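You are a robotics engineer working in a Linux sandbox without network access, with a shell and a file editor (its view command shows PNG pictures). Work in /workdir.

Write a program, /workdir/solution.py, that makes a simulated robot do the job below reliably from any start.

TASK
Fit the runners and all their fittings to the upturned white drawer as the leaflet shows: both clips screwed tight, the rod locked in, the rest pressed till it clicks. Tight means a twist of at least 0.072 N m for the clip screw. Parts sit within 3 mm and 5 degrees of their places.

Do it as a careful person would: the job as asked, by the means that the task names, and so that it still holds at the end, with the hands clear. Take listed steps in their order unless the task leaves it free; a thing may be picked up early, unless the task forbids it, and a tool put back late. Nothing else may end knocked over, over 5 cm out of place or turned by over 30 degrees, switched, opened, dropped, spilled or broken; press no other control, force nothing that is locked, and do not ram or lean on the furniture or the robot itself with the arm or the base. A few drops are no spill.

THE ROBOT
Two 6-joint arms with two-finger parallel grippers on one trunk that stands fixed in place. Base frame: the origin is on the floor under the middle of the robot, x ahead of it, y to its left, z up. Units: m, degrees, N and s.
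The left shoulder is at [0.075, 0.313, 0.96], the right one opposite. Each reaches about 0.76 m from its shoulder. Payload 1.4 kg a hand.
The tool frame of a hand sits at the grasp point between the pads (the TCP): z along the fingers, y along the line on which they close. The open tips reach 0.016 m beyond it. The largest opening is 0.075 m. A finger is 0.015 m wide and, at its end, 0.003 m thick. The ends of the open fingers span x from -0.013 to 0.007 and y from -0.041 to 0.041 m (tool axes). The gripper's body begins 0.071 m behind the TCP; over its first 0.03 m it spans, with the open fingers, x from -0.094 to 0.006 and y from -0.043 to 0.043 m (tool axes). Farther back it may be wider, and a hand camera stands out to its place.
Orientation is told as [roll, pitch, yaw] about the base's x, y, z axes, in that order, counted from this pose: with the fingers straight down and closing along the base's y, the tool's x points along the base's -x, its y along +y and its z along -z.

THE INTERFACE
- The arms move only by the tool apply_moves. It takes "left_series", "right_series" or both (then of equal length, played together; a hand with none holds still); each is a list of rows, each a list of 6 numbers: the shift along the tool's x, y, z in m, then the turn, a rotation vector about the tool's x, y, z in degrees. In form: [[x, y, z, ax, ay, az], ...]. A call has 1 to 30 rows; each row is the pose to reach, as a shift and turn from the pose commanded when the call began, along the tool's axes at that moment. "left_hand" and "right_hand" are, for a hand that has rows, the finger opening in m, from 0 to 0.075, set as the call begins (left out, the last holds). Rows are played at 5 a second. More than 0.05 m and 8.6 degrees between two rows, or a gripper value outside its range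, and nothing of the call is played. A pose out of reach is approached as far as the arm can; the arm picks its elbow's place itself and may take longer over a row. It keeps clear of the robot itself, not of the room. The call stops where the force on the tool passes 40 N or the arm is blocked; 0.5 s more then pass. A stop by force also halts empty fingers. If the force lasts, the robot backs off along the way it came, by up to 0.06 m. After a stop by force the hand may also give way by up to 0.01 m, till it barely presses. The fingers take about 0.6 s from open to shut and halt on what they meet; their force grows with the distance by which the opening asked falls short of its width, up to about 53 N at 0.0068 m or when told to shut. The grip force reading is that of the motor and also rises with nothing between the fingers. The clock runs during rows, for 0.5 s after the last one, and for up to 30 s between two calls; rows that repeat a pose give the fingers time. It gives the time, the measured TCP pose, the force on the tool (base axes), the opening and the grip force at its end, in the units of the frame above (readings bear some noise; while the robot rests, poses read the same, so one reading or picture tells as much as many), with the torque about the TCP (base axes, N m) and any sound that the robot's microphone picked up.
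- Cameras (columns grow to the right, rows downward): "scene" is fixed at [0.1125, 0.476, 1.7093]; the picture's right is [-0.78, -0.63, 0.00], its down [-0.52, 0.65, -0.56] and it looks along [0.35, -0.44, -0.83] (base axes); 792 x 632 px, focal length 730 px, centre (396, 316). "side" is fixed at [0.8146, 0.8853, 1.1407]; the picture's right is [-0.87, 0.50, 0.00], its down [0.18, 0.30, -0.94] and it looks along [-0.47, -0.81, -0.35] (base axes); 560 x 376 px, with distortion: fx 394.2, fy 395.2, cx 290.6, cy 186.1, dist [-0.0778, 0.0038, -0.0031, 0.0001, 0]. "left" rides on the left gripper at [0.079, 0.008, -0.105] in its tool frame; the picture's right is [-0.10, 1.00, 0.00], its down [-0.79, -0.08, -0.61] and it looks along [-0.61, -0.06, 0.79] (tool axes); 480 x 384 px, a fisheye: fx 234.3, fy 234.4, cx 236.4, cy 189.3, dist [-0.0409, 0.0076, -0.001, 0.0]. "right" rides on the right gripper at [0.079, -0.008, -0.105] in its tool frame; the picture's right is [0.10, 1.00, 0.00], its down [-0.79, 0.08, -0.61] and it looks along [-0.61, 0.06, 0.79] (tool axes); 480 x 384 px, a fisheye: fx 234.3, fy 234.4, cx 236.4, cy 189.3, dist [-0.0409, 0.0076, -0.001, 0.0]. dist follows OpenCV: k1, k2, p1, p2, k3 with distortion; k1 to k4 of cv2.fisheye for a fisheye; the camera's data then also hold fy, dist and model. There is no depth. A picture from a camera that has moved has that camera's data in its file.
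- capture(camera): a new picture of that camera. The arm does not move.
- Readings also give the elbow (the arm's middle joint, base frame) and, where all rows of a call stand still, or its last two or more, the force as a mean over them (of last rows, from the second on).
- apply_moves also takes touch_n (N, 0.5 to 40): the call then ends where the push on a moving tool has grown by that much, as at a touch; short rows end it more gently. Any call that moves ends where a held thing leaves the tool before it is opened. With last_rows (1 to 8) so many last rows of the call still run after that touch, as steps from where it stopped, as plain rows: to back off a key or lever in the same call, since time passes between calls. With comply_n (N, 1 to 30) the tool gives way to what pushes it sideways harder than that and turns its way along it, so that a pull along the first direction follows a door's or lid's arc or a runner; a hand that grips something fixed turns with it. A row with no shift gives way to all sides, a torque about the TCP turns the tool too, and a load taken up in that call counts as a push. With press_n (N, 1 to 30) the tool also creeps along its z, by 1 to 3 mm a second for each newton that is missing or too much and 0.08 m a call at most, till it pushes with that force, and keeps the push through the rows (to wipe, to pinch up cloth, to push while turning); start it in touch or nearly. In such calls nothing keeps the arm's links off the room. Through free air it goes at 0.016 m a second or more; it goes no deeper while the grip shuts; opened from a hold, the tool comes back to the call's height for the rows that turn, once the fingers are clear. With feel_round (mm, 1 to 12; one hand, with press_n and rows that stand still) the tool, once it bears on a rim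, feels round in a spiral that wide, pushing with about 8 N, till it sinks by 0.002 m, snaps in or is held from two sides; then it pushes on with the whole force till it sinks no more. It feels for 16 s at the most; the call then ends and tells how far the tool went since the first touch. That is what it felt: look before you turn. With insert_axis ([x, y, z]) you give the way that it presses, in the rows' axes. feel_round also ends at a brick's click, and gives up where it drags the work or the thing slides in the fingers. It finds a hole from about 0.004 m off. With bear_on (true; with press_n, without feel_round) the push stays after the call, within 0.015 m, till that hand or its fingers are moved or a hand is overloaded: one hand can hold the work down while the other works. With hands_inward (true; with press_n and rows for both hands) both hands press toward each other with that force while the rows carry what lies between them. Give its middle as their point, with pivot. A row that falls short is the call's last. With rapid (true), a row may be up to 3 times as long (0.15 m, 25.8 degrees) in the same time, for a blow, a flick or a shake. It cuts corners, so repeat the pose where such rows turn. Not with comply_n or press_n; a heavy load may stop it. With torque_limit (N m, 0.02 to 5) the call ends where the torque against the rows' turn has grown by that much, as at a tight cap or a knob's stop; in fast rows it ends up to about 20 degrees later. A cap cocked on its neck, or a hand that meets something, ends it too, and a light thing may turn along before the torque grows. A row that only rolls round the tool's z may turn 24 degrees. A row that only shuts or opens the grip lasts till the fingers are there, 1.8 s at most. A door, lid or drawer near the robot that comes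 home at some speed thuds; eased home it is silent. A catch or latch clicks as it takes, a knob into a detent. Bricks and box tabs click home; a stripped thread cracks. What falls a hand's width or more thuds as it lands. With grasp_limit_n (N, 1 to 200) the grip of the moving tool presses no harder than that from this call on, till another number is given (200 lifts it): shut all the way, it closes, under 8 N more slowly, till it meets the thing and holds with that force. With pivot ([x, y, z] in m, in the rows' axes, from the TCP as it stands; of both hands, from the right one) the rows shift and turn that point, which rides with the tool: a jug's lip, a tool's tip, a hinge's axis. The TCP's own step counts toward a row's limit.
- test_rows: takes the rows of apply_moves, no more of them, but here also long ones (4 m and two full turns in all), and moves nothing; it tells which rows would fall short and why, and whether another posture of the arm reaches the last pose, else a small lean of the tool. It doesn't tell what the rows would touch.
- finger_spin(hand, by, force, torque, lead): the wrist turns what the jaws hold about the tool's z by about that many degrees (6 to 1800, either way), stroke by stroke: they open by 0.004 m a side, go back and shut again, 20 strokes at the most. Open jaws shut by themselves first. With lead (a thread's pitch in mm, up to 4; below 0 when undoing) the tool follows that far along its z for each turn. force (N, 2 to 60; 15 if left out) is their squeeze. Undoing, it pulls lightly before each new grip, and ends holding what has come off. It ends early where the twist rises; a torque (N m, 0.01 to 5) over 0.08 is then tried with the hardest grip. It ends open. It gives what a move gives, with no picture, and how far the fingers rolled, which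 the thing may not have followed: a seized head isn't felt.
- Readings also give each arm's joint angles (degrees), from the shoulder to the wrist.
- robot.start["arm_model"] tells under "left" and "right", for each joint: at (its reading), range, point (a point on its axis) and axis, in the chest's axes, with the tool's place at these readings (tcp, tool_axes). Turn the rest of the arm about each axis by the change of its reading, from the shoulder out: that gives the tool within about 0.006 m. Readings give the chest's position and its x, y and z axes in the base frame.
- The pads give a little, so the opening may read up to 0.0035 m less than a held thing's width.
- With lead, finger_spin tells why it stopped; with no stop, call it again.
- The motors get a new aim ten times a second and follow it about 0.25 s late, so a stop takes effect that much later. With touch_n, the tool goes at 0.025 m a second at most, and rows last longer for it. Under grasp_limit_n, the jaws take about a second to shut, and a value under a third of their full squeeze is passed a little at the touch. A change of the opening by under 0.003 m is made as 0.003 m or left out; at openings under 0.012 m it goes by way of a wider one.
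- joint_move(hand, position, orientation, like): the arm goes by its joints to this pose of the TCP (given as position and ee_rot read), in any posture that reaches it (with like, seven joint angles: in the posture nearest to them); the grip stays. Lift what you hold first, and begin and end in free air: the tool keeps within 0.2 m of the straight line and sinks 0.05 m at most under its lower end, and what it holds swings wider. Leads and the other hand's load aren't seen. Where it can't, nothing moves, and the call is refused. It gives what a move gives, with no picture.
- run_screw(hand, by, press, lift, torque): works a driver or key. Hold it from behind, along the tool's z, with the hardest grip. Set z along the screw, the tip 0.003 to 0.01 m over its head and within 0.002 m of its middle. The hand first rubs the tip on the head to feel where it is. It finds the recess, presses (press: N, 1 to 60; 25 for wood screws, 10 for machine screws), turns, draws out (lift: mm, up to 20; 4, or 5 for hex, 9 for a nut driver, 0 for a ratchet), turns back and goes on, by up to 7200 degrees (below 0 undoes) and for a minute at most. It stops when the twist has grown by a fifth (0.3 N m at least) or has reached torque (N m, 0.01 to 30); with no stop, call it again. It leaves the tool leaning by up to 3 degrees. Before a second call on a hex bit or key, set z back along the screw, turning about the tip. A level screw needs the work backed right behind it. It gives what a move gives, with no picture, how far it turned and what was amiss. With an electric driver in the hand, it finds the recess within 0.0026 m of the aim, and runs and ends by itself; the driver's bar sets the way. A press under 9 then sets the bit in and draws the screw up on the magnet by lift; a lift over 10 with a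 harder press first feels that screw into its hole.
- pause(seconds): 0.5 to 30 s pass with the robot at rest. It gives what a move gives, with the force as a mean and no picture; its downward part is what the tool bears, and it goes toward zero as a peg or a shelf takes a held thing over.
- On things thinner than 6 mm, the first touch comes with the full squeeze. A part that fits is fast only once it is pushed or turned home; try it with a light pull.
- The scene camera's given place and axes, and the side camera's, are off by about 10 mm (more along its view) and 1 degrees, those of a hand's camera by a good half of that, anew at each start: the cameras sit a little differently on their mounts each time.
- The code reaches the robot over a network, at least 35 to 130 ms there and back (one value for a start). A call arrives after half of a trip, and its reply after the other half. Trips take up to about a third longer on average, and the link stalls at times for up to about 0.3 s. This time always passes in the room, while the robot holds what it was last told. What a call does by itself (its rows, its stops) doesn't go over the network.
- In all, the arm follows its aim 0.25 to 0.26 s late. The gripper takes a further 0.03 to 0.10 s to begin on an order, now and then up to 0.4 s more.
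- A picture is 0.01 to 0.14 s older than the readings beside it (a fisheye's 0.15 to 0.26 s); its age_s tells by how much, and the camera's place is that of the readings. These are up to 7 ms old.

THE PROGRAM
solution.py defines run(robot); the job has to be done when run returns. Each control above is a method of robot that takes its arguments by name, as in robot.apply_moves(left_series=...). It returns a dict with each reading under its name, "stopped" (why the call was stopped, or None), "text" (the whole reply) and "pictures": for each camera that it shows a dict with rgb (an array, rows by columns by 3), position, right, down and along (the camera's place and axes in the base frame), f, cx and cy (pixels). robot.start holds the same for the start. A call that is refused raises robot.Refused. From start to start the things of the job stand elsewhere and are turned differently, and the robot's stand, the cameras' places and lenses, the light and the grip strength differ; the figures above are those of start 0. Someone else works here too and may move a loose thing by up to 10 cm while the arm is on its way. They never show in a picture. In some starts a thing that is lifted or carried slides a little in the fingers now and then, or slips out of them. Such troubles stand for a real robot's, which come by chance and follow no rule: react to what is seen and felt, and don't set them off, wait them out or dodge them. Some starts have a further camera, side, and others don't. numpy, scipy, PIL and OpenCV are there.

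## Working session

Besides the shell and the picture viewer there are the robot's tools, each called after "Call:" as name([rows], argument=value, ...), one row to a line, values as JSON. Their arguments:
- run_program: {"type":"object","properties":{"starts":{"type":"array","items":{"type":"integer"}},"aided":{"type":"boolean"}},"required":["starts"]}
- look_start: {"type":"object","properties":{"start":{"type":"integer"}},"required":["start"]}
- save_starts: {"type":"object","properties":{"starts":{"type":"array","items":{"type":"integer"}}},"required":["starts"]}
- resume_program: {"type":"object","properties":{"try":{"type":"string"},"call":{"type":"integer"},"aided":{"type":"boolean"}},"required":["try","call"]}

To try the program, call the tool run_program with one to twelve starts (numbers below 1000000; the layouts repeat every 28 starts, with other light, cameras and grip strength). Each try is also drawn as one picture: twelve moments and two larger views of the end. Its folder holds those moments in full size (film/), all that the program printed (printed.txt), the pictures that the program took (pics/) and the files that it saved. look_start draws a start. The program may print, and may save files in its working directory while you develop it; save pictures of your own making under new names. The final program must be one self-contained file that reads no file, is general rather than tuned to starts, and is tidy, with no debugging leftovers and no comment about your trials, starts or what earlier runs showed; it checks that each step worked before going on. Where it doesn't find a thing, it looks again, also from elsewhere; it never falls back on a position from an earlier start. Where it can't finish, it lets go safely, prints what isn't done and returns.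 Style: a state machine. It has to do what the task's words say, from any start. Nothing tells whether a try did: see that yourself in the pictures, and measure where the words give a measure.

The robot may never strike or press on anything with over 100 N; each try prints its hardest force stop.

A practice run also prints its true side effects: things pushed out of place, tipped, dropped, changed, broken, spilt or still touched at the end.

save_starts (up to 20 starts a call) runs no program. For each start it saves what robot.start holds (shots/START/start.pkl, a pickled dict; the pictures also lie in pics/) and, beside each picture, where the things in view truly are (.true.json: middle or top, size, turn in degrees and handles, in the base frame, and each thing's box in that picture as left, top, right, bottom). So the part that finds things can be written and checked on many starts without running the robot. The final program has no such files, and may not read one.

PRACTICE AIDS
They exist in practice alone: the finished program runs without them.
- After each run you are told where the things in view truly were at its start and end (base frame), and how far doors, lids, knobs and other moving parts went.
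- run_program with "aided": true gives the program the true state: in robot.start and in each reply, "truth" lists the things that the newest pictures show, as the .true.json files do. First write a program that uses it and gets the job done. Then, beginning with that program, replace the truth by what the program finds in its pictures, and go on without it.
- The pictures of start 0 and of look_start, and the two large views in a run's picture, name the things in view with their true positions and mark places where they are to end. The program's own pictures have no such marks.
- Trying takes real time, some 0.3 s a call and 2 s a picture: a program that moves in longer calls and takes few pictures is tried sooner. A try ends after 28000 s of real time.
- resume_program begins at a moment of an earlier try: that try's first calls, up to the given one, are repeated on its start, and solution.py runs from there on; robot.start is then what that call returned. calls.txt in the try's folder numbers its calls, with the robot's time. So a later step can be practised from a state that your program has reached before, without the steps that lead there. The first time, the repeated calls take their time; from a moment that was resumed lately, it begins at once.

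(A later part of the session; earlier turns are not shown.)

```bash
cd /workdir && cat src/e_arm.py src/a_base.py
```

```text
# ---------------------------------------------------------------- one arm

PLAY = np.radians([0.35, 1.2, 0.9, 0.7, 0.55, 0.6])
SHAKE = vec(1, -1, 1, -1, 1, 1)
SHOULDER, WRIST_JOINTS = np.eye(6)[1], vec(0, 0, 0, 1, 1, 1)
SWINGS = (1.9, -1.45, 0.9)
USUAL_BIAS = np.radians([0.03, 0.1, 0.2, 0, 0, 0.08])
FLOOR = LOW + vec(0.02, 0.02, 0.33, 0.02, 0.02, 0.02)
TRUNK = Shape([box('hand', -50, 166, -440, 440, 790, 857)], 100)


def play_at(q):
    """How far each joint's command leads it before friction lets it move; the shoulder's play grows with its load."""
    return PLAY * (1 + SHOULDER * max(2.4 * levers(q[None])[0, 1] - 0.75, -0.1))


def spaced(poses, pace):
    """These poses, with more between those that are too far apart for one row."""
    rows = poses[:1]
    for before, T in zip(poses, poses[1:]):
        shift, swing = gap(before, T)
        n = int(max(shift / 0.048, swing / 8.3) / pace) + 1
        rows += [blend(before, T, (i + 1) / n) for i in range(n)]
    return rows


class Calibration:
    """Learns the true tool pose, in the board frame, for the joint angles that are read.

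    The state holds the base's pose, joint offsets, the tool's offset, backlash, sag and a local remainder.
    """

    SPREAD = np.r_[[0.025, 0.025, 0.012], np.radians([1, 1, 2]), np.radians([0.6, 1.0, 1.0, 3.5, 2.0, 1.5]), [0.003, 0.003, 0.005],
                   np.radians([1.0] * 3), np.radians([0.08] * 6), np.radians([0, 1.5, 1.5, 4.0, 2.0, 0])]
    USUAL = np.r_[np.zeros(14), 0.005, np.zeros(3), np.radians([0.22, 0.08, 0.03, 0.08, 0.13, 0.08, 0, 2.0, -1.0, 5.0, 2.5, 0])]
    LOCAL = np.r_[[0.0006] * 3, np.radians([0.12] * 3)]

    def __init__(self, hand, board):
        self.hand, self.start, self.pivot = hand, inv(board), vec(0, 0.2 * SIGN[hand], 0.1)
        self.x = np.r_[self.USUAL, np.zeros(6)]
        self.P = np.diag(np.r_[self.SPREAD, self.LOCAL] ** 2)
        self.last, self.base = None, self.start

    def _kept(self, q):
        return 0.0 if self.last is None else math.exp(-norm(q - self.last) / 0.5)

    def _bent(self, q, lag=0.0):
        return q + self.x[6:12] + self.x[18:24] * np.tanh(lag / PLAY) + self.x[24:30] * levers(q)

    def _features(self, q, lag):
        T, none = self.true(q, lag), np.zeros((3, 3))
        J, R = np.kron(np.eye(2), self.base[:3, :3]) @ jacobian(self.hand, self._bent(q[None], lag)[0]), T[:3, :3]
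        lever = np.cross(np.eye(3), T[:3, 3] - self.pivot).T
        return np.hstack([np.r_[np.eye(3), none], np.r_[lever, np.eye(3)], J, np.r_[R, none], np.r_[none, R],
                          J * np.tanh(lag / PLAY), J * levers(q[None])])

    def excess(self, q, lag, goal):
        """How far the joints truly stand from where they would at the readings goal."""
        return (self._bent(q[None], lag) - self._bent(goal[None]))[0]

    def doubt(self, q):
        F = self._features(q, 0.0)
        return F @ self.P[:-6, :-6] @ F.T + np.diag(self.LOCAL ** 2)

    def true_many(self, q, lag=0.0):
        R, p = forward_many(self.hand, self._bent(q, lag))
        return self.base[:3, :3] @ R @ exp3(self.x[15:18]), apply(self.base, p + R @ self.x[12:15])

    def true(self, q, lag=0.0):
        (R,), (p,) = self.true_many(q[None], lag)
        return nudge(self._kept(q) * self.x[-6:], p) @ pose(R, p)

    def joints_many(self, R, p, opening=WIDEST):
        """Joint angles, and their room, at which the tool truly has these many poses."""
        back = inv(self.base)
        R = back[:3, :3] @ R @ exp3(-self.x[15:18])
        q = bent = solve_many(self.hand, R, apply(back, p) - R @ self.x[12:15])
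        for _ in range(3):
            q = q + bent - self._bent(q)
        return q, np.where(bent[:, 2] > FORE_BEND + 0.05, room_of(self.hand, q, opening), -10)

    def joints(self, T):
        q = self.joints_many(T[None, :3, :3], T[None, :3, 3])[0][0]
        T = nudge(-self._kept(q) * self.x[-6:], T[:3, 3]) @ T
        return self.joints_many(T[None, :3, :3], T[None, :3, 3])[0][0]

    def learn(self, q, lag, T, before, after):
        """Takes in a tool pose T that was fitted under the covariance before and came out with the covariance after."""
        kept, expected = self._kept(q), self.true(q, lag)
        fade = np.r_[np.ones(len(self.x) - 6), [kept] * 6]
        self.x, self.P, self.last = self.x * fade, self.P * np.outer(fade, fade), q
        self.P[-6:, -6:] += np.diag(self.LOCAL ** 2 * (1.03 - kept ** 2))
        H, miss = np.c_[self._features(q, lag), np.eye(6)], offset_of(T @ inv(expected), expected[:3, 3])
        if miss @ np.linalg.solve(before, miss) > 20:
            self.P[:2, :2] += 0.5 * np.outer(miss[:2], miss[:2])
            self.P[-6:, -6:] += 0.25 * np.outer(miss, miss)
        news = np.linalg.inv(after) - np.linalg.inv(before)
        gain = self.P @ H.T @ np.linalg.inv(np.eye(6) + news @ H @ self.P @ H.T)
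        self.x, self.P = self.x + gain @ np.linalg.solve(after, miss), self.P - gain @ news @ H @ self.P
        self.base = nudge(self.x[:6], self.pivot) @ self.start

    def follow(self, M, doubt):
        """Takes in that the board has slid by M, give or take the doubt."""
        self.start = self.base = inv(M) @ self.base
        self.x[:6], self.last = 0, None
        self.P[(0, 1, 5), (0, 1, 5)] += (doubt * vec(1, 1, 2)) ** 2


class Arm:
    """Moves one hand. Its joints are soft springs with friction, so fine moves shake them loose."""

    def __init__(self, robot, hand):
        self.robot, self.hand, self.side = robot, hand, SIGN[hand]
        self.gripper, self.calibration = Gripper(hand), Calibration(hand, pose())
        self.mount = self.gripper.camera
        self.opening, self.heard, self.bias, self.adrift = WIDEST, [], USUAL_BIAS, False
        self.burden, self.burden_at, self.way_back = 0.0, np.zeros(3), []
        self.rest, self.shunned = solve(hand, pose(turn(EY, -25) @ DOWN, (0.32, 0.44 * self.side, 1.04))), []
        self.take(robot.start)
        self.command = self.read

    def take(self, reply):
        self.reply, self.read = reply, read_pose(self.hand, reply)
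        self.q = solve(self.hand, self.read)
        self.listen(reply)
        self.width, self.squeeze = reply[self.hand + '_grip_width'], reply[self.hand + '_grasp_force']
        self.force = np.array(reply.get(self.hand + '_mean force', reply[self.hand + '_ft_force']))

    def listen(self, reply):
        self.heard += re.findall('snap|click|pop|crack|thud', str(reply.get('heard', '')))

    def lag(self):
        return np.clip(self.q - solve(self.hand, self.command), -2 * PLAY, 2 * PLAY)

    def pose(self):
        return self.calibration.true(self.q, self.lag())

    def joints_for(self, T):
        return self.calibration.joints(T)

    def allowed(self, q, opening):
        """These joint angles, kept within their ranges and out of the zone round the trunk."""
        q = np.clip(q, FLOOR, HIGH - 0.02)
        room = trunk_room(self.hand, q + np.vstack([0 * PLAY, 0.1 * np.diag(PLAY)]), np.full(7, opening))
        slope = (room[1:] - room[0]) / 0.1
        return q + PLAY * slope * np.clip(-room[0], 0, 0.008) / (slope @ slope + 1e-6)

    def play(self, path, opening=None, **options):
        """Commands these joint angles in turn, one a row; tells whether it got to the end.
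        It goes on past a few rows that fall somewhat short, as they do next to the trunk."""
        poses = [forward(self.hand, self.allowed(q, opening or self.width)) for q in path]
        if opening is not None:
            self.opening = options[self.hand + '_hand'] = float(np.clip(opening, 0, WIDEST))
        shorts = 0
        while poses:
            rows = spaced([self.command] + poses, 3 if options.get('rapid') else 1)
            rows, poses = rows[:31], rows[31:]
            self.take(self.robot.apply_moves(**{self.hand + '_series': rows_of(rows[0], rows[1:])}, **options))
            self.command = rows[-1]
            if self.reply['stopped']:
                self.command, self.adrift = self.read, True
                return False
            remarks = ' '.join(str(value) for name, value in self.reply.items() if 'out of reach' in name)
            short = re.search(r'row (\d+).*?short by (\d+\.?\d*)', remarks)
            if short:
                row, lack = int(short[1]), float(short[2])
                self.command = blend(rows[row], rows[row - 1], min(lack / (gap(rows[row], rows[row - 1])[0] + 1e-9), 1))
                poses, shorts = rows[row + 1:] + poses, shorts + 1
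                self.adrift |= shorts > 3
                if shorts > 8 or lack > (0.032 if poses else 0.005):
                    self.way_back = [solve(self.hand, T) for T in rows[row - 1::-1][:2]]
                    return False
        return True

    def back_off(self):
        """Comes to rest after a stop; from a row that fell short, it goes back along the way it came."""
        path, self.way_back = self.way_back, []
        self.play(path + (path[-1:] or [solve(self.hand, self.command)]) * 3)

    def hold(self, rows=1, opening=None, **options):
        return self.play([solve(self.hand, self.command)] * rows, opening, **options)

    def flex(self, q, force, point):
        """How far the joints give under a force at a point of the tool."""
        lever = forward(self.hand, q)[:3, :3] @ point
        return jacobian(self.hand, q).T @ np.r_[force, np.cross(lever, force)] / SPRING

    def aim(self, q):
        """The command under which the arm, with what it carries, rests at these joint angles."""
        return q - self.bias - self.flex(q, -self.burden * EZ, self.burden_at)

    def led(self, path):
        """Rows along these joint angles in which each joint's command leads it by its friction's play."""
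        return [self.aim(q) + play_at(q) * np.clip((q - before) / 0.003, -1, 1) for before, q in zip([self.q] + path, path)]

    def glide(self, goals, opening=None):
        """Goes through these joint angles, straight in joint space."""
        path, q = [], self.q
        for goal in goals:
            middle = [forward(self.hand, q + (goal - q) * s) for s in (0, 0.5, 1)]
            shift, swing = np.add(gap(*middle[:2]), gap(*middle[1:]))
            n = int(max(shift / 0.04, swing / 7.5, np.abs(goal - q).max() / 0.2)) + 1
            path += [q + (goal - q) * (i + 1) / n for i in range(n)]
            q = goal
        path = self.led(path)
        done = self.play(path + path[-1:] * 2, opening)
        self.adrift |= np.abs((self.q - q) / play_at(q)).max() > 4.5
        return done

    @staticmethod
    def shaken(centres, sizes, joints=1):
        """Rows that swing the joints about these centres, by so many times their friction's play."""
        return [q + joints * SHAKE * np.sign(size) * (play + (abs(size) - 1) * PLAY ** 2 / play)
                for q, size, play in zip(centres, sizes, map(play_at, centres)) for _ in (0, 1)]

    def through(self, poses, size=1.25):
        """Rows that lead through these true poses, swinging so that friction doesn't bend the way."""
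        return self.shaken([self.aim(self.joints_for(T)) for T in poses], size * (-1.0) ** np.arange(len(poses), 0, -1))

    def settle(self, T, by=(), opening=None, first=(), **options):
        """Comes to rest at the true pose T in free air, by way of some poses."""
        q = self.aim(self.joints_for(T))
        return self.play(list(first) + self.through(by) + self.shaken([q] * 3, SWINGS) + [q], opening, **options)

    def anchor(self, T):
        """Finds what the arm is commanded after a stop, from where it comes to rest when it is sent to T in free air.
        A large correction that doesn't help is taken back, as something then holds the arm."""
        goal, changes, last = self.joints_for(T), np.zeros(6), np.inf
        for _ in range(4):
            rests = []
            for way in (-1, 1, -1, 1):
                if not self.play(self.shaken([self.aim(goal)] * 3, way * vec(*SWINGS)) + [self.aim(goal)]):
                    return False
                rests.append(self.q)
            miss = np.mean(rests, 0) - goal
            miss *= miss ** 2 / (miss ** 2 + (0.2 * play_at(goal)) ** 2)
            size = gap(forward(self.hand, goal + miss), forward(self.hand, goal))[0]
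            note('anchor', np.degrees(np.mean(rests, 0) - goal) * 10, size * 1e3)
            held_up = size > max(0.7 * last, 0.007)
            self.command = forward(self.hand, solve(self.hand, self.command) + (-changes if held_up else miss))
            changes, last, self.adrift = changes + miss, size, size > 0.007
            if held_up or not self.adrift:
                break
        return not self.adrift

    def adapt(self, T, gain):
        """Learns from where the arm has come to rest, sent to T, what its command is off by."""
        miss = np.clip(self.q - self.joints_for(T), -0.5 * PLAY, 0.5 * PLAY)
        self.bias = self.bias + gain * (miss + 0.5 * (USUAL_BIAS - self.bias))

    def trimming(self, goal, point, free):
        """What the free joints must add to the goal to bring the tool's point there while the others stay where they stuck,
        and by how much the point misses if the shoulder alone moves."""
        J, excess = jacobian(self.hand, goal), self.calibration.excess(self.q, self.lag(), goal)
        J[:3] += np.cross(J[3:].T, forward(self.hand, goal)[:3, :3] @ point).T
        J *= vec(1, 1, 0.3 + 0.7 * free[1], 0.02, 0.02, 0.05)[:, None]
        miss = J @ excess
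        return np.linalg.lstsq(J * free, -J @ (excess * (1 - free)), rcond=1e-6)[0], norm(miss - J[:, 1] * miss[2] / J[2, 1])

    def trim(self, T):
        """Brings the fingertips to where they are at the pose T by the wrist alone."""
        goal = self.joints_for(T)
        q = np.where(WRIST_JOINTS, self.aim(goal) + self.trimming(goal, TIP * EZ, WRIST_JOINTS)[0], solve(self.hand, self.command))
        return self.play(self.shaken([q] * 3, SWINGS, WRIST_JOINTS) + [q])

    def land(self, T, point, force, by=()):
        """Shakes the hand to rest just over the pose T, lowers it by the shoulder alone and bears on lightly at the point."""
        goal, point = self.joints_for(T), apply(inv(T), point)
        lower = SHOULDER / -jacobian(self.hand, goal)[2, 1]
        over, down = self.aim(goal) - 0.0035 * lower, 0.0045 * lower + SHOULDER * play_at(goal)
        if not self.play(self.through(by) + self.shaken([over] * 3, SWINGS) + [over]):
            return False
        change, miss = self.trimming(goal, point, WRIST_JOINTS + SHOULDER)
        rows, down = [], down + change * SHOULDER
        if miss > 0.0006:
            over = over + change * WRIST_JOINTS
            rows = self.shaken([over] * 3, SWINGS, WRIST_JOINTS)
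        load, wrist = self.flex(goal, -force * EZ, point), WRIST_JOINTS * SHAKE * PLAY
        bearing = [over + down + share * load + swing * wrist for share, swing in ((0.6, 1), (1, 1), (1, -1), (1, -1), (1, 0))]
        return self.play(rows + [over + 0.6 * down, over + down] + bearing)

    def miss(self, T):
        return apply(self.pose(), TIP * EZ) - apply(T, TIP * EZ)

    def pushing(self, T, force, point):
        """The command that makes the tool, held at T, push with this force through this point."""
        q = self.joints_for(T)
        return self.aim(q) + self.flex(q, force, apply(inv(T), point))

    def view(self):
        reply = self.robot.capture(camera=self.hand)
        self.listen(reply)
        view = View(reply['pictures'][self.hand])
        view.T = self.pose() @ self.mount
        view.own, view.others = self.gripper.bodies(self.width, inv(self.mount)), [Body(TRUNK, self.calibration.base)]
        return view

    def find_mount(self, picture):
        """Takes the camera's true place on the gripper from the outlines of the fingers; tells how well they fit."""
        view, bodies = View(picture), self.gripper.bodies(self.width)
        view.T = self.gripper.camera
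        eye, prior = view.T[:3, 3], stiffness((0.004, 0.004, 0.009), 0.45, view.T[:3, :3])
        fit = max((Fit([view], bodies, [], eye, prior, start, (6, 4, 2.5, 1.5, 1.5)) for start in best_moves(view, bodies, eye, prior)),
                  key=lambda fit: fit.score)
        self.mount = inv(fit.M) @ view.T
        return fit.score
import math
import re

import cv2
import numpy as np
from scipy.spatial import ConvexHull
from scipy.spatial.transform import Rotation

MM = 1e-3
EX, EY, EZ = np.eye(3)
DOWN = np.diag([-1.0, 1.0, -1.0])


# ---------------------------------------------------------------- rigid motions

def vec(*values):
    return np.array(values, float)


def unit(v):
    return v / max(np.linalg.norm(v), 1e-12)


def norm(v):
    return float(np.linalg.norm(v))


def exp3(w):
    return cv2.Rodrigues(np.asarray(w, float))[0]


def log3(R):
    return Rotation.from_matrix(R).as_rotvec()


def turn(axis, degrees):
    return exp3(unit(np.asarray(axis, float)) * math.radians(degrees))


def angle(R):
    return math.degrees(math.acos(min(1.0, max(-1.0, (R[0, 0] + R[1, 1] + R[2, 2] - 1) / 2))))


def between(a, b):
    return math.degrees(math.acos(min(1.0, max(-1.0, float(unit(a) @ unit(b))))))


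def pose(R=None, p=(0, 0, 0)):
    T = np.eye(4)
    if R is not None:
        T[:3, :3] = R
    T[:3, 3] = p
    return T


def inv(T):
    return pose(T[:3, :3].T, -T[:3, :3].T @ T[:3, 3])


def apply(T, points):
    return np.asarray(points) @ T[:3, :3].T + T[:3, 3]


def shifted(T, d):
    return pose(T[:3, :3], T[:3, 3] + d)


def blend(A, B, s):
    R = A[:3, :3] @ exp3(s * log3(A[:3, :3].T @ B[:3, :3]))
    return pose(R, A[:3, 3] + s * (B[:3, 3] - A[:3, 3]))


def gap(A, B):
    return norm(A[:3, 3] - B[:3, 3]), angle(A[:3, :3].T @ B[:3, :3])


def from_rpy(rpy):
    return Rotation.from_euler('xyz', rpy, degrees=True).as_matrix() @ DOWN


# ---------------------------------------------------------------- arm kinematics

UPPER, FORE, LINK, FORE_BEND = 0.264, 0.25226, 0.074, math.radians(13.76)
WRIST = vec(-0.044, 0, -0.1663)
LOW = np.radians([-140, -88, 2, -88, -88, -118])
HIGH = np.radians([140, 118, 175, 88, 88, 118])
SPRING = vec(80, 80, 80, 10, 10, 10)
LEAST_BEND, WIDEST = 13, 0.075
HAND_CORNERS = np.array([[x, side * y, z, side * moves, margin] for side in (1, -1) for x, y, z, moves, margin in (
    (5, 2, 5, 1, 15), (7, 14, -34, 1, 18), (8, 24, -62, 1, 7), (-45, 18, -42, 1, 18), (-88, 24, -68, 1, 14),
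    (0, 37, -83, 0, 5), (-84, 37, -83, 0, 35))])
SIGN = {'left': 1, 'right': -1}


def rot_x(a):
    c, s = math.cos(a), math.sin(a)
    return np.array([[1, 0, 0], [0, c, -s], [0, s, c]])


def rot_y(a):
    c, s = math.cos(a), math.sin(a)
    return np.array([[c, 0, s], [0, 1, 0], [-s, 0, c]])


def rot_z(a):
    c, s = math.cos(a), math.sin(a)
    return np.array([[c, -s, 0], [s, c, 0], [0, 0, 1]])


def shoulder(hand):
    return vec(0.06, 0.3 * SIGN[hand], 0.96)


def chain(hand, q):
    """The tool's pose, and a point on each joint's axis with that axis."""
    Z = rot_z(q[0])
    along = lambda a: Z @ vec(math.sin(a), 0, math.cos(a))
    p1 = shoulder(hand) + 0.02 * Z[:, 0]
    p2 = p1 + UPPER * along(q[1])
    p3 = p2 + FORE * along(q[1] + q[2] - FORE_BEND)
    p4 = p3 + LINK * along(q[1] + q[2] + q[3])
    R4 = Z @ rot_y(q[1] + q[2] + q[3])
    R = R4 @ rot_x(q[4]) @ rot_z(q[5])
    points = np.array([shoulder(hand), p1, p2, p3, p4, p4])
    axes = np.array([EZ, Z[:, 1], Z[:, 1], Z[:, 1], R4[:, 0], R[:, 2]])
    return pose(R, p4 - R @ WRIST), points, axes


def forward(hand, q):
    return chain(hand, q)[0]


def forward_many(hand, q):
    a = np.cumsum(q[:, 1:4], 1) - [0, FORE_BEND, 0]
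    out, up = 0.02 + np.sin(a) @ [UPPER, FORE, LINK], np.cos(a) @ [UPPER, FORE, LINK]
    R = (Rotation.from_euler('ZYX', np.c_[q[:, 0], a[:, 2], q[:, 4]]) * Rotation.from_rotvec(q[:, 5:] * EZ)).as_matrix()
    return R, shoulder(hand) + np.c_[out * np.cos(q[:, 0]), out * np.sin(q[:, 0]), up] - R @ WRIST


def levers(q):
    """How far the hand's weight hangs out from each joint."""
    a = np.cumsum(q[:, 1:4], 1) - [0, FORE_BEND, 0]
    c, s = np.cos(q[:, 4]), np.sin(q[:, 4])
    x, y = 0.014 * np.cos(q[:, 5]), 0.014 * np.sin(q[:, 5])
    out = np.sin(a) * [UPPER, FORE, LINK]
    out[:, 2] += np.cos(a[:, 2]) * x + np.sin(a[:, 2]) * (y * s + 0.0663 * c)
    return np.c_[0 * x, np.cumsum(out[:, ::-1], 1)[:, ::-1], (0.0663 * s - y * c) * np.cos(a[:, 2]), 0 * x]


def balls_at(hand, R, p, q):
    """Centres of the balls that cover the camera, the hand's motor (two) and the wrist (three)."""
    on_hand = np.array([[87, 8.5 * SIGN[hand], -115], [-44, 0, -110], [-44, 0, -140]]) * MM @ R.transpose(0, 2, 1) + p[:, None]
    wrist = p + R @ WRIST
    across = np.cos(q[:, 5:]) * R[:, :, 0] - np.sin(q[:, 5:]) * R[:, :, 1]
    knuckle = wrist - LINK * (np.sin(q[:, 4:5]) * np.cross(R[:, :, 2], across) + np.cos(q[:, 4:5]) * R[:, :, 2])
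    return np.concatenate([on_hand, np.stack([wrist, wrist - 0.06 * across, knuckle], 1)], 1)


def trunk_room(hand, q, opening):
    """How far the arm stays outside the zone that the robot keeps free round its own trunk."""
    R, p = forward_many(hand, q)
    spread = HAND_CORNERS[:, 3:4] * (R[:, :, 1] * opening[:, None] / 2)[:, None]
    P = np.concatenate([balls_at(hand, R, p, q), HAND_CORNERS[:, :3] * MM @ R.transpose(0, 2, 1) + p[:, None] + spread], 1)
    bar = np.stack([P[..., 0] - 0.157, np.abs(P[..., 1]) - 0.43, np.abs(P[..., 2] - 0.824) - 0.031], -1)
    bar = np.linalg.norm(np.maximum(bar, 0), axis=-1) + np.minimum(bar.max(-1), 0)
    column = np.hypot(np.hypot(P[..., 0] - 0.06, np.abs(P[..., 1]) - 0.3), np.maximum(0.85 - P[..., 2], 0)) - 0.055
    return (np.minimum(bar, column) - np.r_[19, 36, 30, 41, 50, 56, HAND_CORNERS[:, 4]] * MM).min(1)


def room_of(hand, q, opening=WIDEST):
    """Degrees to the nearest joint limit, to the stretched elbow or, roughly, to the trunk."""
    room = np.minimum(np.degrees(np.minimum(q - LOW, HIGH - q).min(1)), (np.degrees(q[:, 2] - FORE_BEND) - LEAST_BEND) / 2)
    ahead = np.sin(np.cumsum(q[:, 1:4], 1) - [0, FORE_BEND, 0]) @ [UPPER, FORE, LINK] * np.cos(q[:, 0])
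    near = np.flatnonzero((room > -3) & (ahead < 0.3))
    if len(near):
        room[near] = np.minimum(room[near], trunk_room(hand, q[near], np.broadcast_to(opening, len(q))[near]) / (2.5 * MM))
    return room


def loaded(hand, q, points, force):
    """The commands under which the tool, held at these joint angles, pushes with a force at these points of its own."""
    def along(q):
        R, p = forward_many(hand, q)
        return (p + (R @ points[..., None])[..., 0]) @ force

    return q + np.array([along(q + 1e-4 * e) - along(q - 1e-4 * e) for e in np.eye(6)]).T / 2e-4 / SPRING


def jacobian(hand, q):
    T, points, axes = chain(hand, q)
    return np.vstack([np.cross(axes, T[:3, 3] - points).T, axes.T])


def solve_many(hand, R, p):
    """Elbow-up joint angles for many tool poses; one that is out of reach gets a stretched elbow."""
    w = p + R @ WRIST - shoulder(hand)
    q0 = np.arctan2(w[:, 1], w[:, 0])
    c, s = np.cos(q0)[:, None], np.sin(q0)[:, None]
    radial, side = c * R[:, 0] + s * R[:, 1], c * R[:, 1] - s * R[:, 0]
    q4 = -np.arcsin(np.clip(side[:, 2], -1, 1))
    q5 = np.arctan2(side[:, 0], side[:, 1])
    total = np.arctan2(radial[:, 2], R[:, 2, 2]) % (2 * math.pi)
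    r = np.hypot(w[:, 0], w[:, 1]) - 0.02 - LINK * np.sin(total)
    z = w[:, 2] - LINK * np.cos(total)
    bend = np.arccos(np.clip((r * r + z * z - UPPER ** 2 - FORE ** 2) / (2 * UPPER * FORE), -1, 1))
    q1 = np.arctan2(r, z) - np.arctan2(FORE * np.sin(bend), UPPER + FORE * np.cos(bend))
    return np.stack([q0, q1, bend + FORE_BEND, total - q1 - bend - FORE_BEND, q4, q5], 1)


def solve(hand, T):
    return solve_many(hand, T[None, :3, :3], T[None, :3, 3])[0]


def read_pose(hand, reply):
    return pose(from_rpy(reply[hand + '_ee_rot']), reply[hand + '_position'])


def rows_of(start, poses):
    back = inv(start)
    steps = [back @ T for T in poses]
    return [[float(v) for v in np.r_[S[:3, 3], np.degrees(log3(S[:3, :3]))]] for S in steps]
```

```bash
cd /workdir && sed -n 255,580p src/j_job.py
```

```text
                sightings = sorted(sightings + [Sighting(p, views, self.scene, space, place, True) for p in parts], key=lambda s: -s.score)
            if best is not None and sightings[0].score < best.score - 0.12:
                continue
            best = sightings[0]
            lead = min([best.lead] + [best.score - s.score for s in sightings if s.part is not best.part])
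            note('sighting', [(s.part.name, round(s.score, 2)) for s in sightings], round(lead, 2), best.T is not None and told_off(self, best.part, best.T))
            if best.score < 0.25 or best.score < 0.4 and count > 2 or best.score > 0.6 and lead > 0.05 or len(views) < count:
                break
            place = best.part.body(best.T).centre()
        if best.score < 0.45:
            return None
        best.part.T, best.part.state, best.part.hint = best.T, 'loose', None
        return best.part

    def find(self):
        """Looks for a lost part: where it was last, then all over its side, then on the other side.
        One that was let go in its seat and lies nowhere near is first felt for there."""
        part, hint = self.part, self.part.hint
        part.tries, part.hint = part.tries + 1, None
        if hint is not None:
            self.use('left' if hint[1] + 0.1 * self.arm.side > 0 else 'right')
            views = []
            for distance in (0.2, 0.25):
                if part.state == 'lost':
                    views += self.look_at(hint, distance, views)
                    self.search(views, [part])
            if part.state == 'lost':
                self.inspect(hint, [part])
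        if part.presumed is not None and (part.state == 'lost' or part.apart(part.T, part.presumed) < 0.005):
            part.T, part.state, part.presumed = part.presumed, 'set', None
        for hand, places in ((part.hand, SURVEY), (part.hand, WIDER_SURVEY), (OTHER[part.hand], SURVEY + WIDER_SURVEY)):
            if part.state == 'lost':
                self.use(hand)
                self.search(self.tour(places), [p for p in self.scene.parts if p.hand == part.hand])
        part.tries += 3 * (part.state == 'lost')
        return self.choose

    def search(self, views, parts):
        for part in parts:
            if part.state == 'lost' and not part.touched:
                drawn, shown = self.in_slot(part, views)
                if drawn > 50 and shown > 0.55 * drawn:
                    part.T, part.state = part.slot, 'slot'
        self.identify(views, parts)

    # ------------------------------------------------------------ taking and carrying

    def choose(self):
        """Picks what to do next. A part that has just been lost is looked for first."""
        part, self.parking = next((p for p in self.order if p.state != 'home'), None), None
        if part is None or self.hopeless(part):
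            return self.restore
        if self.unsurveyed:
            return self.survey
        self.part = next((p for p in self.order if p.state == 'lost' and p.hint is not None), part)
        note_part(self)
        if self.part.state == 'lost':
            return self.find
        return self.tighten if part.state == 'set' and part.kind.name == 'screw' else self.take

    def hopeless(self, part):
        return part.tries > MOST_TRIES or self.troubles > MOST_TROUBLES

    def best_take(self, part):
        """The best way to take the part, with the hand on its side or, if that does badly, with the other."""
        space = self.space(part)
        plan = Plan(self.arms[part.hand], part, space)
        take = plan.take(part.failed)
        if part.state == 'loose' and (take is None or take.strain > 3.5):
            take = cheapest([take, Plan(self.arms[OTHER[part.hand]], part, space, plan).take(part.failed)])
        return take

    def take(self):
        part = self.part
        self.grip = self.best_take(part)
        note_take(self, self.grip)
        awkward = part.state == 'loose' and (self.grip is None or self.grip.strain + len(part.failed) > 4.2)
        if self.parking == 'if it can be':
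            part.spared += 1 if self.grip and self.grip.strain < 5 else 2
            return self.grasp if self.grip and self.grip.strain < 5 else self.choose
        remedy = (self.make_room() or self.remedy()) if awkward else None
        part.tries += remedy is None
        return remedy or (self.grasp if self.grip else self.lose(part.body().centre()))

    def confirm(self, view):
        """The part's pose from a close view, or None if it isn't where it was; a pose that was found twice is trusted."""
        part = self.part
        if part.state == 'loose':
            prior = stiffness((0.0015, 0.0015, 0.0012), (1.5, 1.5, 4))
        else:
            prior = stiffness((0.01, 0.0004, 0.0004), 0.3) if part.kind.name == 'rod' else stiffness(0.0004, 0.7)
        score, T = self.refit(view, part.T, prior)
        shown = self.shows(view, T)
        note('hover', round(score, 2), round(shown, 2), off(T, part.T), told_off(self, part, T))
        if (score > 0.25 and shown > 0.4 or score > 0.45 and shown > 0.25 or shown > 0.7) and part.apart(T, part.T) < 0.006:
            return T
        if (part.state != 'loose' or part.glints) and shown > 0.4 or part.doubted is not None and part.apart(part.doubted, part.T) < 0.004:
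            return part.T
        part.doubted = part.T
        return None

    def grasp(self):
        part, take = self.part, self.grip
        self.use(take.plan.arm.hand)
        arm, top = self.arm, apply(part.T, part.hull)[:, 2].max() - apply(take.tool, TIP * EZ)[2]
        heights = self.hover(take.tool, take.opening, min(max(top, 0.006), 0.022) + 0.007)
        T = self.confirm(self.look())
        if T is None:
            return self.lose(part.body().centre())
        M, part.T, part.doubted = T @ inv(part.T), T, None
        tool = M @ take.tool
        reached = self.reach(tool, [raised(tool, h, self.way_up(tool)) for h in heights]) < 0.003
        if reached:
            must(arm.hold(4, 0.0, grasp_limit_n=200))
            note('shut', arm.width, take.width, arm.squeeze)
        if not reached or arm.width < 0.003:
            part.failed.append(take.tool)
            arm.adrift |= not reached
            must(arm.hold(3, take.opening))
            self.rise(heights[0])
            return self.choose if part.state != 'loose' and not reached else self.lose(part.body().centre())
        fitting = -0.0042 < arm.width - take.width < 0.001
        fixed, self.pressed_before = part.state != 'loose' and fitting, part.state == 'set' and part.kind.name not in ('clip', 'rod')
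        part.state, part.touched, part.presumed = 'held', True, None
        self.held, self.width = take.held, max(arm.width + MM, take.width * fitting)
        view = self.look()
        self.held, self.seen = self.squared(inv(view.tool) @ M @ take.lying, take.held), 0.0 if fixed else 1.0
        self.sure = (self.see_held(view, 1.0 + take.rough, True) or fixed or fitting and bool(part.failed)) and not take.rough
        part.failed += [] if self.sure or take.rough else [take.tool]
        arm.burden, arm.burden_at, arm.heard, self.rounds = part.kind.weight, apply(self.held, part.balance), [], 0
        if self.pressed_before:
            self.target = part.nearest(part.seat, view.tool @ self.held)
            return self.press
        self.rise(0.024 if part.kind.name in ('screw', 'rod') else 0.016)
        return self.carry

    @staticmethod
    def squared(held, planned):
        """The part's pose in the hand once the pads have turned and pushed it to lie flat between them."""
        axis, middle = planned[1, :3], apply(inv(planned), GRIP_POINT)
        swing = np.cross(held[:3, :3] @ axis, EY)
        held = nudge(np.r_[0, 0, 0, unit(swing) * math.asin(min(norm(swing), 1))], apply(held, middle)) @ held
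        return shifted(held, -apply(held, middle)[1] * EY)

    def see_held(self, view, doubt=1.0, resting=False):
        """Corrects the part's pose in the hand from a view; tells whether the view showed it convincingly."""
        part, tool = self.part, view.tool
        fixed, R, pivot = self.scene.landmarks(part) + self.scene.surroundings(part), tool[:3, :3], apply(tool, GRIP_POINT)
        body = part.body(tool @ self.held)
        prior = stiffness(vec(0.7 * doubt, 0.25, 0.7 * doubt) * MM, (0.6, 1.5 * doubt, 0.6), R)
        ray, lying = unit(pivot - view.T[:3, 3]), resting * np.outer(EZ, EZ) / (0.35 * doubt * MM) ** 2
        prior[:3, :3] += lying if resting else np.outer(ray, ray) / (0.12 * MM) ** 2
        best = Fit([view], [body], fixed, pivot, prior, None, (4, 2.5, 1.5), 300)
        first = best.score
        if best.score < min(0.75 * self.seen, 0.5) and (self.rounds or not part.glints):
            swung = not resting and (first < 0.3 or self.rounds > 0)
            prior = stiffness((0.003, 0.0003, 0.003), (0.8, 20 if swung else 2.5 * doubt, 0.8), R)
            prior[:3, :3] += lying
            for swing in (0, -15, 15, -35, 35) if swung else (0,):
                turned_by = nudge(np.r_[0, 0, 0, R[:, 1] * math.radians(swing)], pivot)
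                for start in best_swings(view, [body.moved(turned_by)], fixed, 12, keep=1 + (swing == 0)):
                    shift = (apply(start, pivot) - pivot) @ R * vec(1, 0, 1) @ R.T
                    fit = Fit([view], [body], fixed, pivot, prior, shifted(turned_by, shift), (5, 3.5, 2.5, 1.5), 300)
                    near = swung or norm(apply(fit.M, pivot) - pivot) < 0.0055 and angle(fit.M[:3, :3]) < 8 * doubt
                    if near and fit.score > max(best.score, first + 0.12, 0.42) and fit.count > 15:
                        best = fit
        note('held', round(first, 2), round(best.score, 2), best.count, off(inv(tool) @ best.M @ body.T, self.held), told_off(self, part, best.M @ body.T))
        if best.score > 0.25 and best.count > 8:
            self.held = inv(tool) @ best.M @ body.T
        self.seen = max(best.score, 0.35)
        return best.score > 0.33 and best.count > 8 or part.glints

    def holding(self):
        must(self.arm.width > 0.003)

    def carry(self):
        self.holding()
        home = self.sure and not self.parking and not self.hopeless(self.part)
        self.target, self.rest = self.grip.plan.leave(self.held, self.width, home)
        note_leave(self, (self.target, self.rest))
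        return self.insert if self.rest == SEAT else self.lay

    def lay(self):
        """Lays the held part down, to take it anew."""
        part, arm, space = self.part, self.arm, self.space()
        tool = self.target @ inv(self.held)
        heights = self.hover(tool)
        self.holding()
        self.see_held(self.look())
        corners = apply(tool @ self.held, part.hull)
        tips = skin_at(tool[None, :3, :3], tool[None, :3, 3], self.width + 0.007)[0]
        points = np.vstack([corners, tips])
        clear = points[:, 2] - space.height(points)
        tool = raised(tool, -clear.min())
        must(arm.land(tool, points[clear.argmin()], 0.5, [raised(tool, h) for h in heights]))
        self.release()
        place = part.body().centre()
        note('laid', place * 1e3, told(self, part, place))
        found = self.inspect(place, [part])
        part.spills += [self.rest] * (not found or part.nearest_rest() != self.rest)
        return self.choose if found else self.lose(place)

    def release(self):
        part, arm, T, space = self.part, self.arm, self.arm.pose(), self.space()
        gaps = np.minimum(self.width + 2 * vec(6, 3.5, 1.7) * MM, WIDEST)
        levels = space.clearance(arm.hand, *stack([raised(T, MM)] * 3), np.tile(arm.q, (3, 1)), gaps, 2)
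        part.T, part.state, self.held, arm.burden = T @ self.held, 'loose', None, 0.0
        must(arm.hold(2, gaps[np.argmax(levels + vec(0, 0.1, 0.2) * (levels == 0))]))
        self.rise(0.028)

    # ------------------------------------------------------------ bringing a part into reach

    def remedy(self):
        """The state that makes a part before or behind the board easier to take, or None."""
        part, corners = self.part, apply(self.part.T, self.part.hull)
        x, y, _ = part.body().centre()
        hand, behind, beside = 'left' if y > 0 else 'right', corners[:, 0].min() - 0.175, np.abs(corners[:, 1]).min() > 0.435
        if corners[:, 2].min() > 0.012 or abs(x) < 0.172:
            return None
        if x < 0:
            return None if beside else self.pushing(hand)
        state = self.pulling(hand) if behind < 0.045 and not beside else None
        if state is None and part.hooked < MOST_HOOKS and (beside or behind > 0.022):
            length = 0.06 if beside else np.clip(behind - 0.018, 0.02, 0.06)
            self.stroke = hook(self.arms[hand], part, self.space(part), self.space(), length)
            state = self.draw if self.stroke else None
        if state is None and not beside and (self.grip is None or self.grip.strain + len(part.failed) > 6):
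            return self.pulling(hand) or (self.pulling(OTHER[hand]) if abs(y) < 0.2 else None)
        return state

    def make_room(self):
        """The state that lays aside a loose part which keeps the hand from this one, or None."""
        middle = self.part.body().centre()
        for other in self.order if self.grip is None or self.grip.strain > 6 else ():
            close = other is not self.part and norm(other.body().centre() - middle) < 0.09 + other.shape.radius
            if close and other.state == 'loose' and not other.touched and other.spared < 2:
                self.part, self.parking = other, 'if it can be'
                note_part(self)
                return self.take
        return None

    def pushing(self, hand):
        room = min(foot_at(self.scene.feet, 0.43 * SIGN[hand]) - 0.197, 0.075 if self.grip is None else 0.045) - self.scene.displaced(hand)
        return self.sliding(hand, np.clip(room, 0, 0.03))

    def pulling(self, hand):
        return self.sliding(hand, -np.clip(0.13 + self.scene.displaced(hand), 0, 0.055))

    def sliding(self, hand, distance):
        """The state that slides this hand's end of the board away by the distance, or by as much as it can; or None."""
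        space = self.space()
        for share in (1, 0.7, 0.45):
            if abs(share * distance) > 0.012 and self.drags < MOST_DRAGS and handle(self.arms[hand], space, share * distance) is not None:
                self.shift = hand, share * distance
                return self.clear
        return None

    def clear(self):
        """Before the board is slid, finds every part and lays aside those that it could push off the table or out of reach."""
        hand, distance = self.shift
        for self.part in [p for p in self.order if p.state in ('lost', 'loose') and not self.hopeless(p)]:
            if self.part.state == 'lost':
                note_part(self)
                return self.find
            middle, corners = self.part.body().centre(), apply(self.part.T, self.part.hull)
            moved = apply(slide(hand, distance), middle)
            if distance < 0:
                swept = apply(inv(self.scene.table.T), moved)[0] < -0.15
            else:
                swept = 0 < corners[:, 0].min() < 0.175 + 1.3 * (moved - middle)[0] - 0.006 and self.part.spared < 2
            if swept and corners[:, 2].min() < 0.012 and np.abs(corners[:, 1]).min() < 0.45:
                note_part(self)
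                self.parking = 'by all means' if distance < 0 else 'if it can be'
                return self.take
        return self.drag

    def drag(self):
        """Slides one end of the board along the table; the hand bears some of its weight meanwhile."""
        hand, distance = self.shift
        self.use(hand)
        arm, way = self.arm, np.sign(distance) * self.scene.table.T[:3, 0]
        self.part, self.grip, self.drags = None, None, self.drags + 1
        tool, width = handle(arm, self.space(), distance), HANDLES[hand][2]
        must(tool is not None)
        note('drag', hand, distance, att(tool), tool[:3, 3] * 1e3)
        heights = self.hover(tool, width + 0.012, 0.02)
        self.look()
        self.reach(tool, [raised(tool, h) for h in heights], 0.0018)
        must(arm.hold(4, 0.0, grasp_limit_n=200) and abs(arm.width - width) < 0.005)
        start, pull, self.dragged, self.after = arm.pose(), 5.0, 0.0, self.relocate

        def bearing(force):
            T = slide(hand, min(self.dragged / distance, 1) * distance) @ start
            return arm.pushing(T, force, apply(T, GRIP_POINT))

        for _ in range(45):
            free = arm.play([bearing(DRAG_LIFT * EZ + pull * way)] * 2)
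            gain = (apply(arm.pose(), GRIP_POINT) - apply(start, GRIP_POINT))[0] - self.dragged
            self.dragged, pull = self.dragged + gain, pull + (gain * way[0] < 0.003)
            note('pull', pull, self.dragged * 1e3, arm.force, arm.width)
            arrived = self.dragged > max(distance - 0.009, 0.009) if distance > 0 else self.dragged < distance + 0.002
            if arrived or not free or pull > 20 or gain * way[0] < -0.005 or arm.width < width - 0.006:
                break
        if free:
            distance = self.dragged or distance
            arm.play([bearing(share * (DRAG_LIFT * EZ + 0.6 * pull * way)) for share in (0.8, 0.5, 0.2, 0, 0)])
        must(arm.hold(3, width + 0.012))
        self.rise(0.035)
        return self.relocate

    def relocate(self):
        """Finds where the board has got to. What lay loose by it may have moved, and is looked for anew."""
        arm, M, self.after = self.arm, slide(self.arm.hand, self.dragged), None
        for part in self.scene.parts:
            if part.state == 'loose' and apply(part.T, part.hull)[:, 2].min() < 0.011:
                part.state, part.hint, part.failed = 'lost', part.body().centre(), []
        self.scene.follow(M)
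        for each in self.arms.values():
            each.calibration.follow(M, 0.01)
        guessed = arm.calibration.base
        self.tour(((0.0, 0.33), (0.0, 0.17), (0.08, 0.25)))
        M = guessed @ inv(arm.calibration.base)
        M = pose(turn(EZ, math.degrees(math.atan2(M[1, 0], M[0, 0]))), M[:3, 3] * vec(1, 1, 0))
        self.scene.follow(M)
        self.arms[OTHER[arm.hand]].calibration.follow(M, 0.0)
        note_board(self, M)
```

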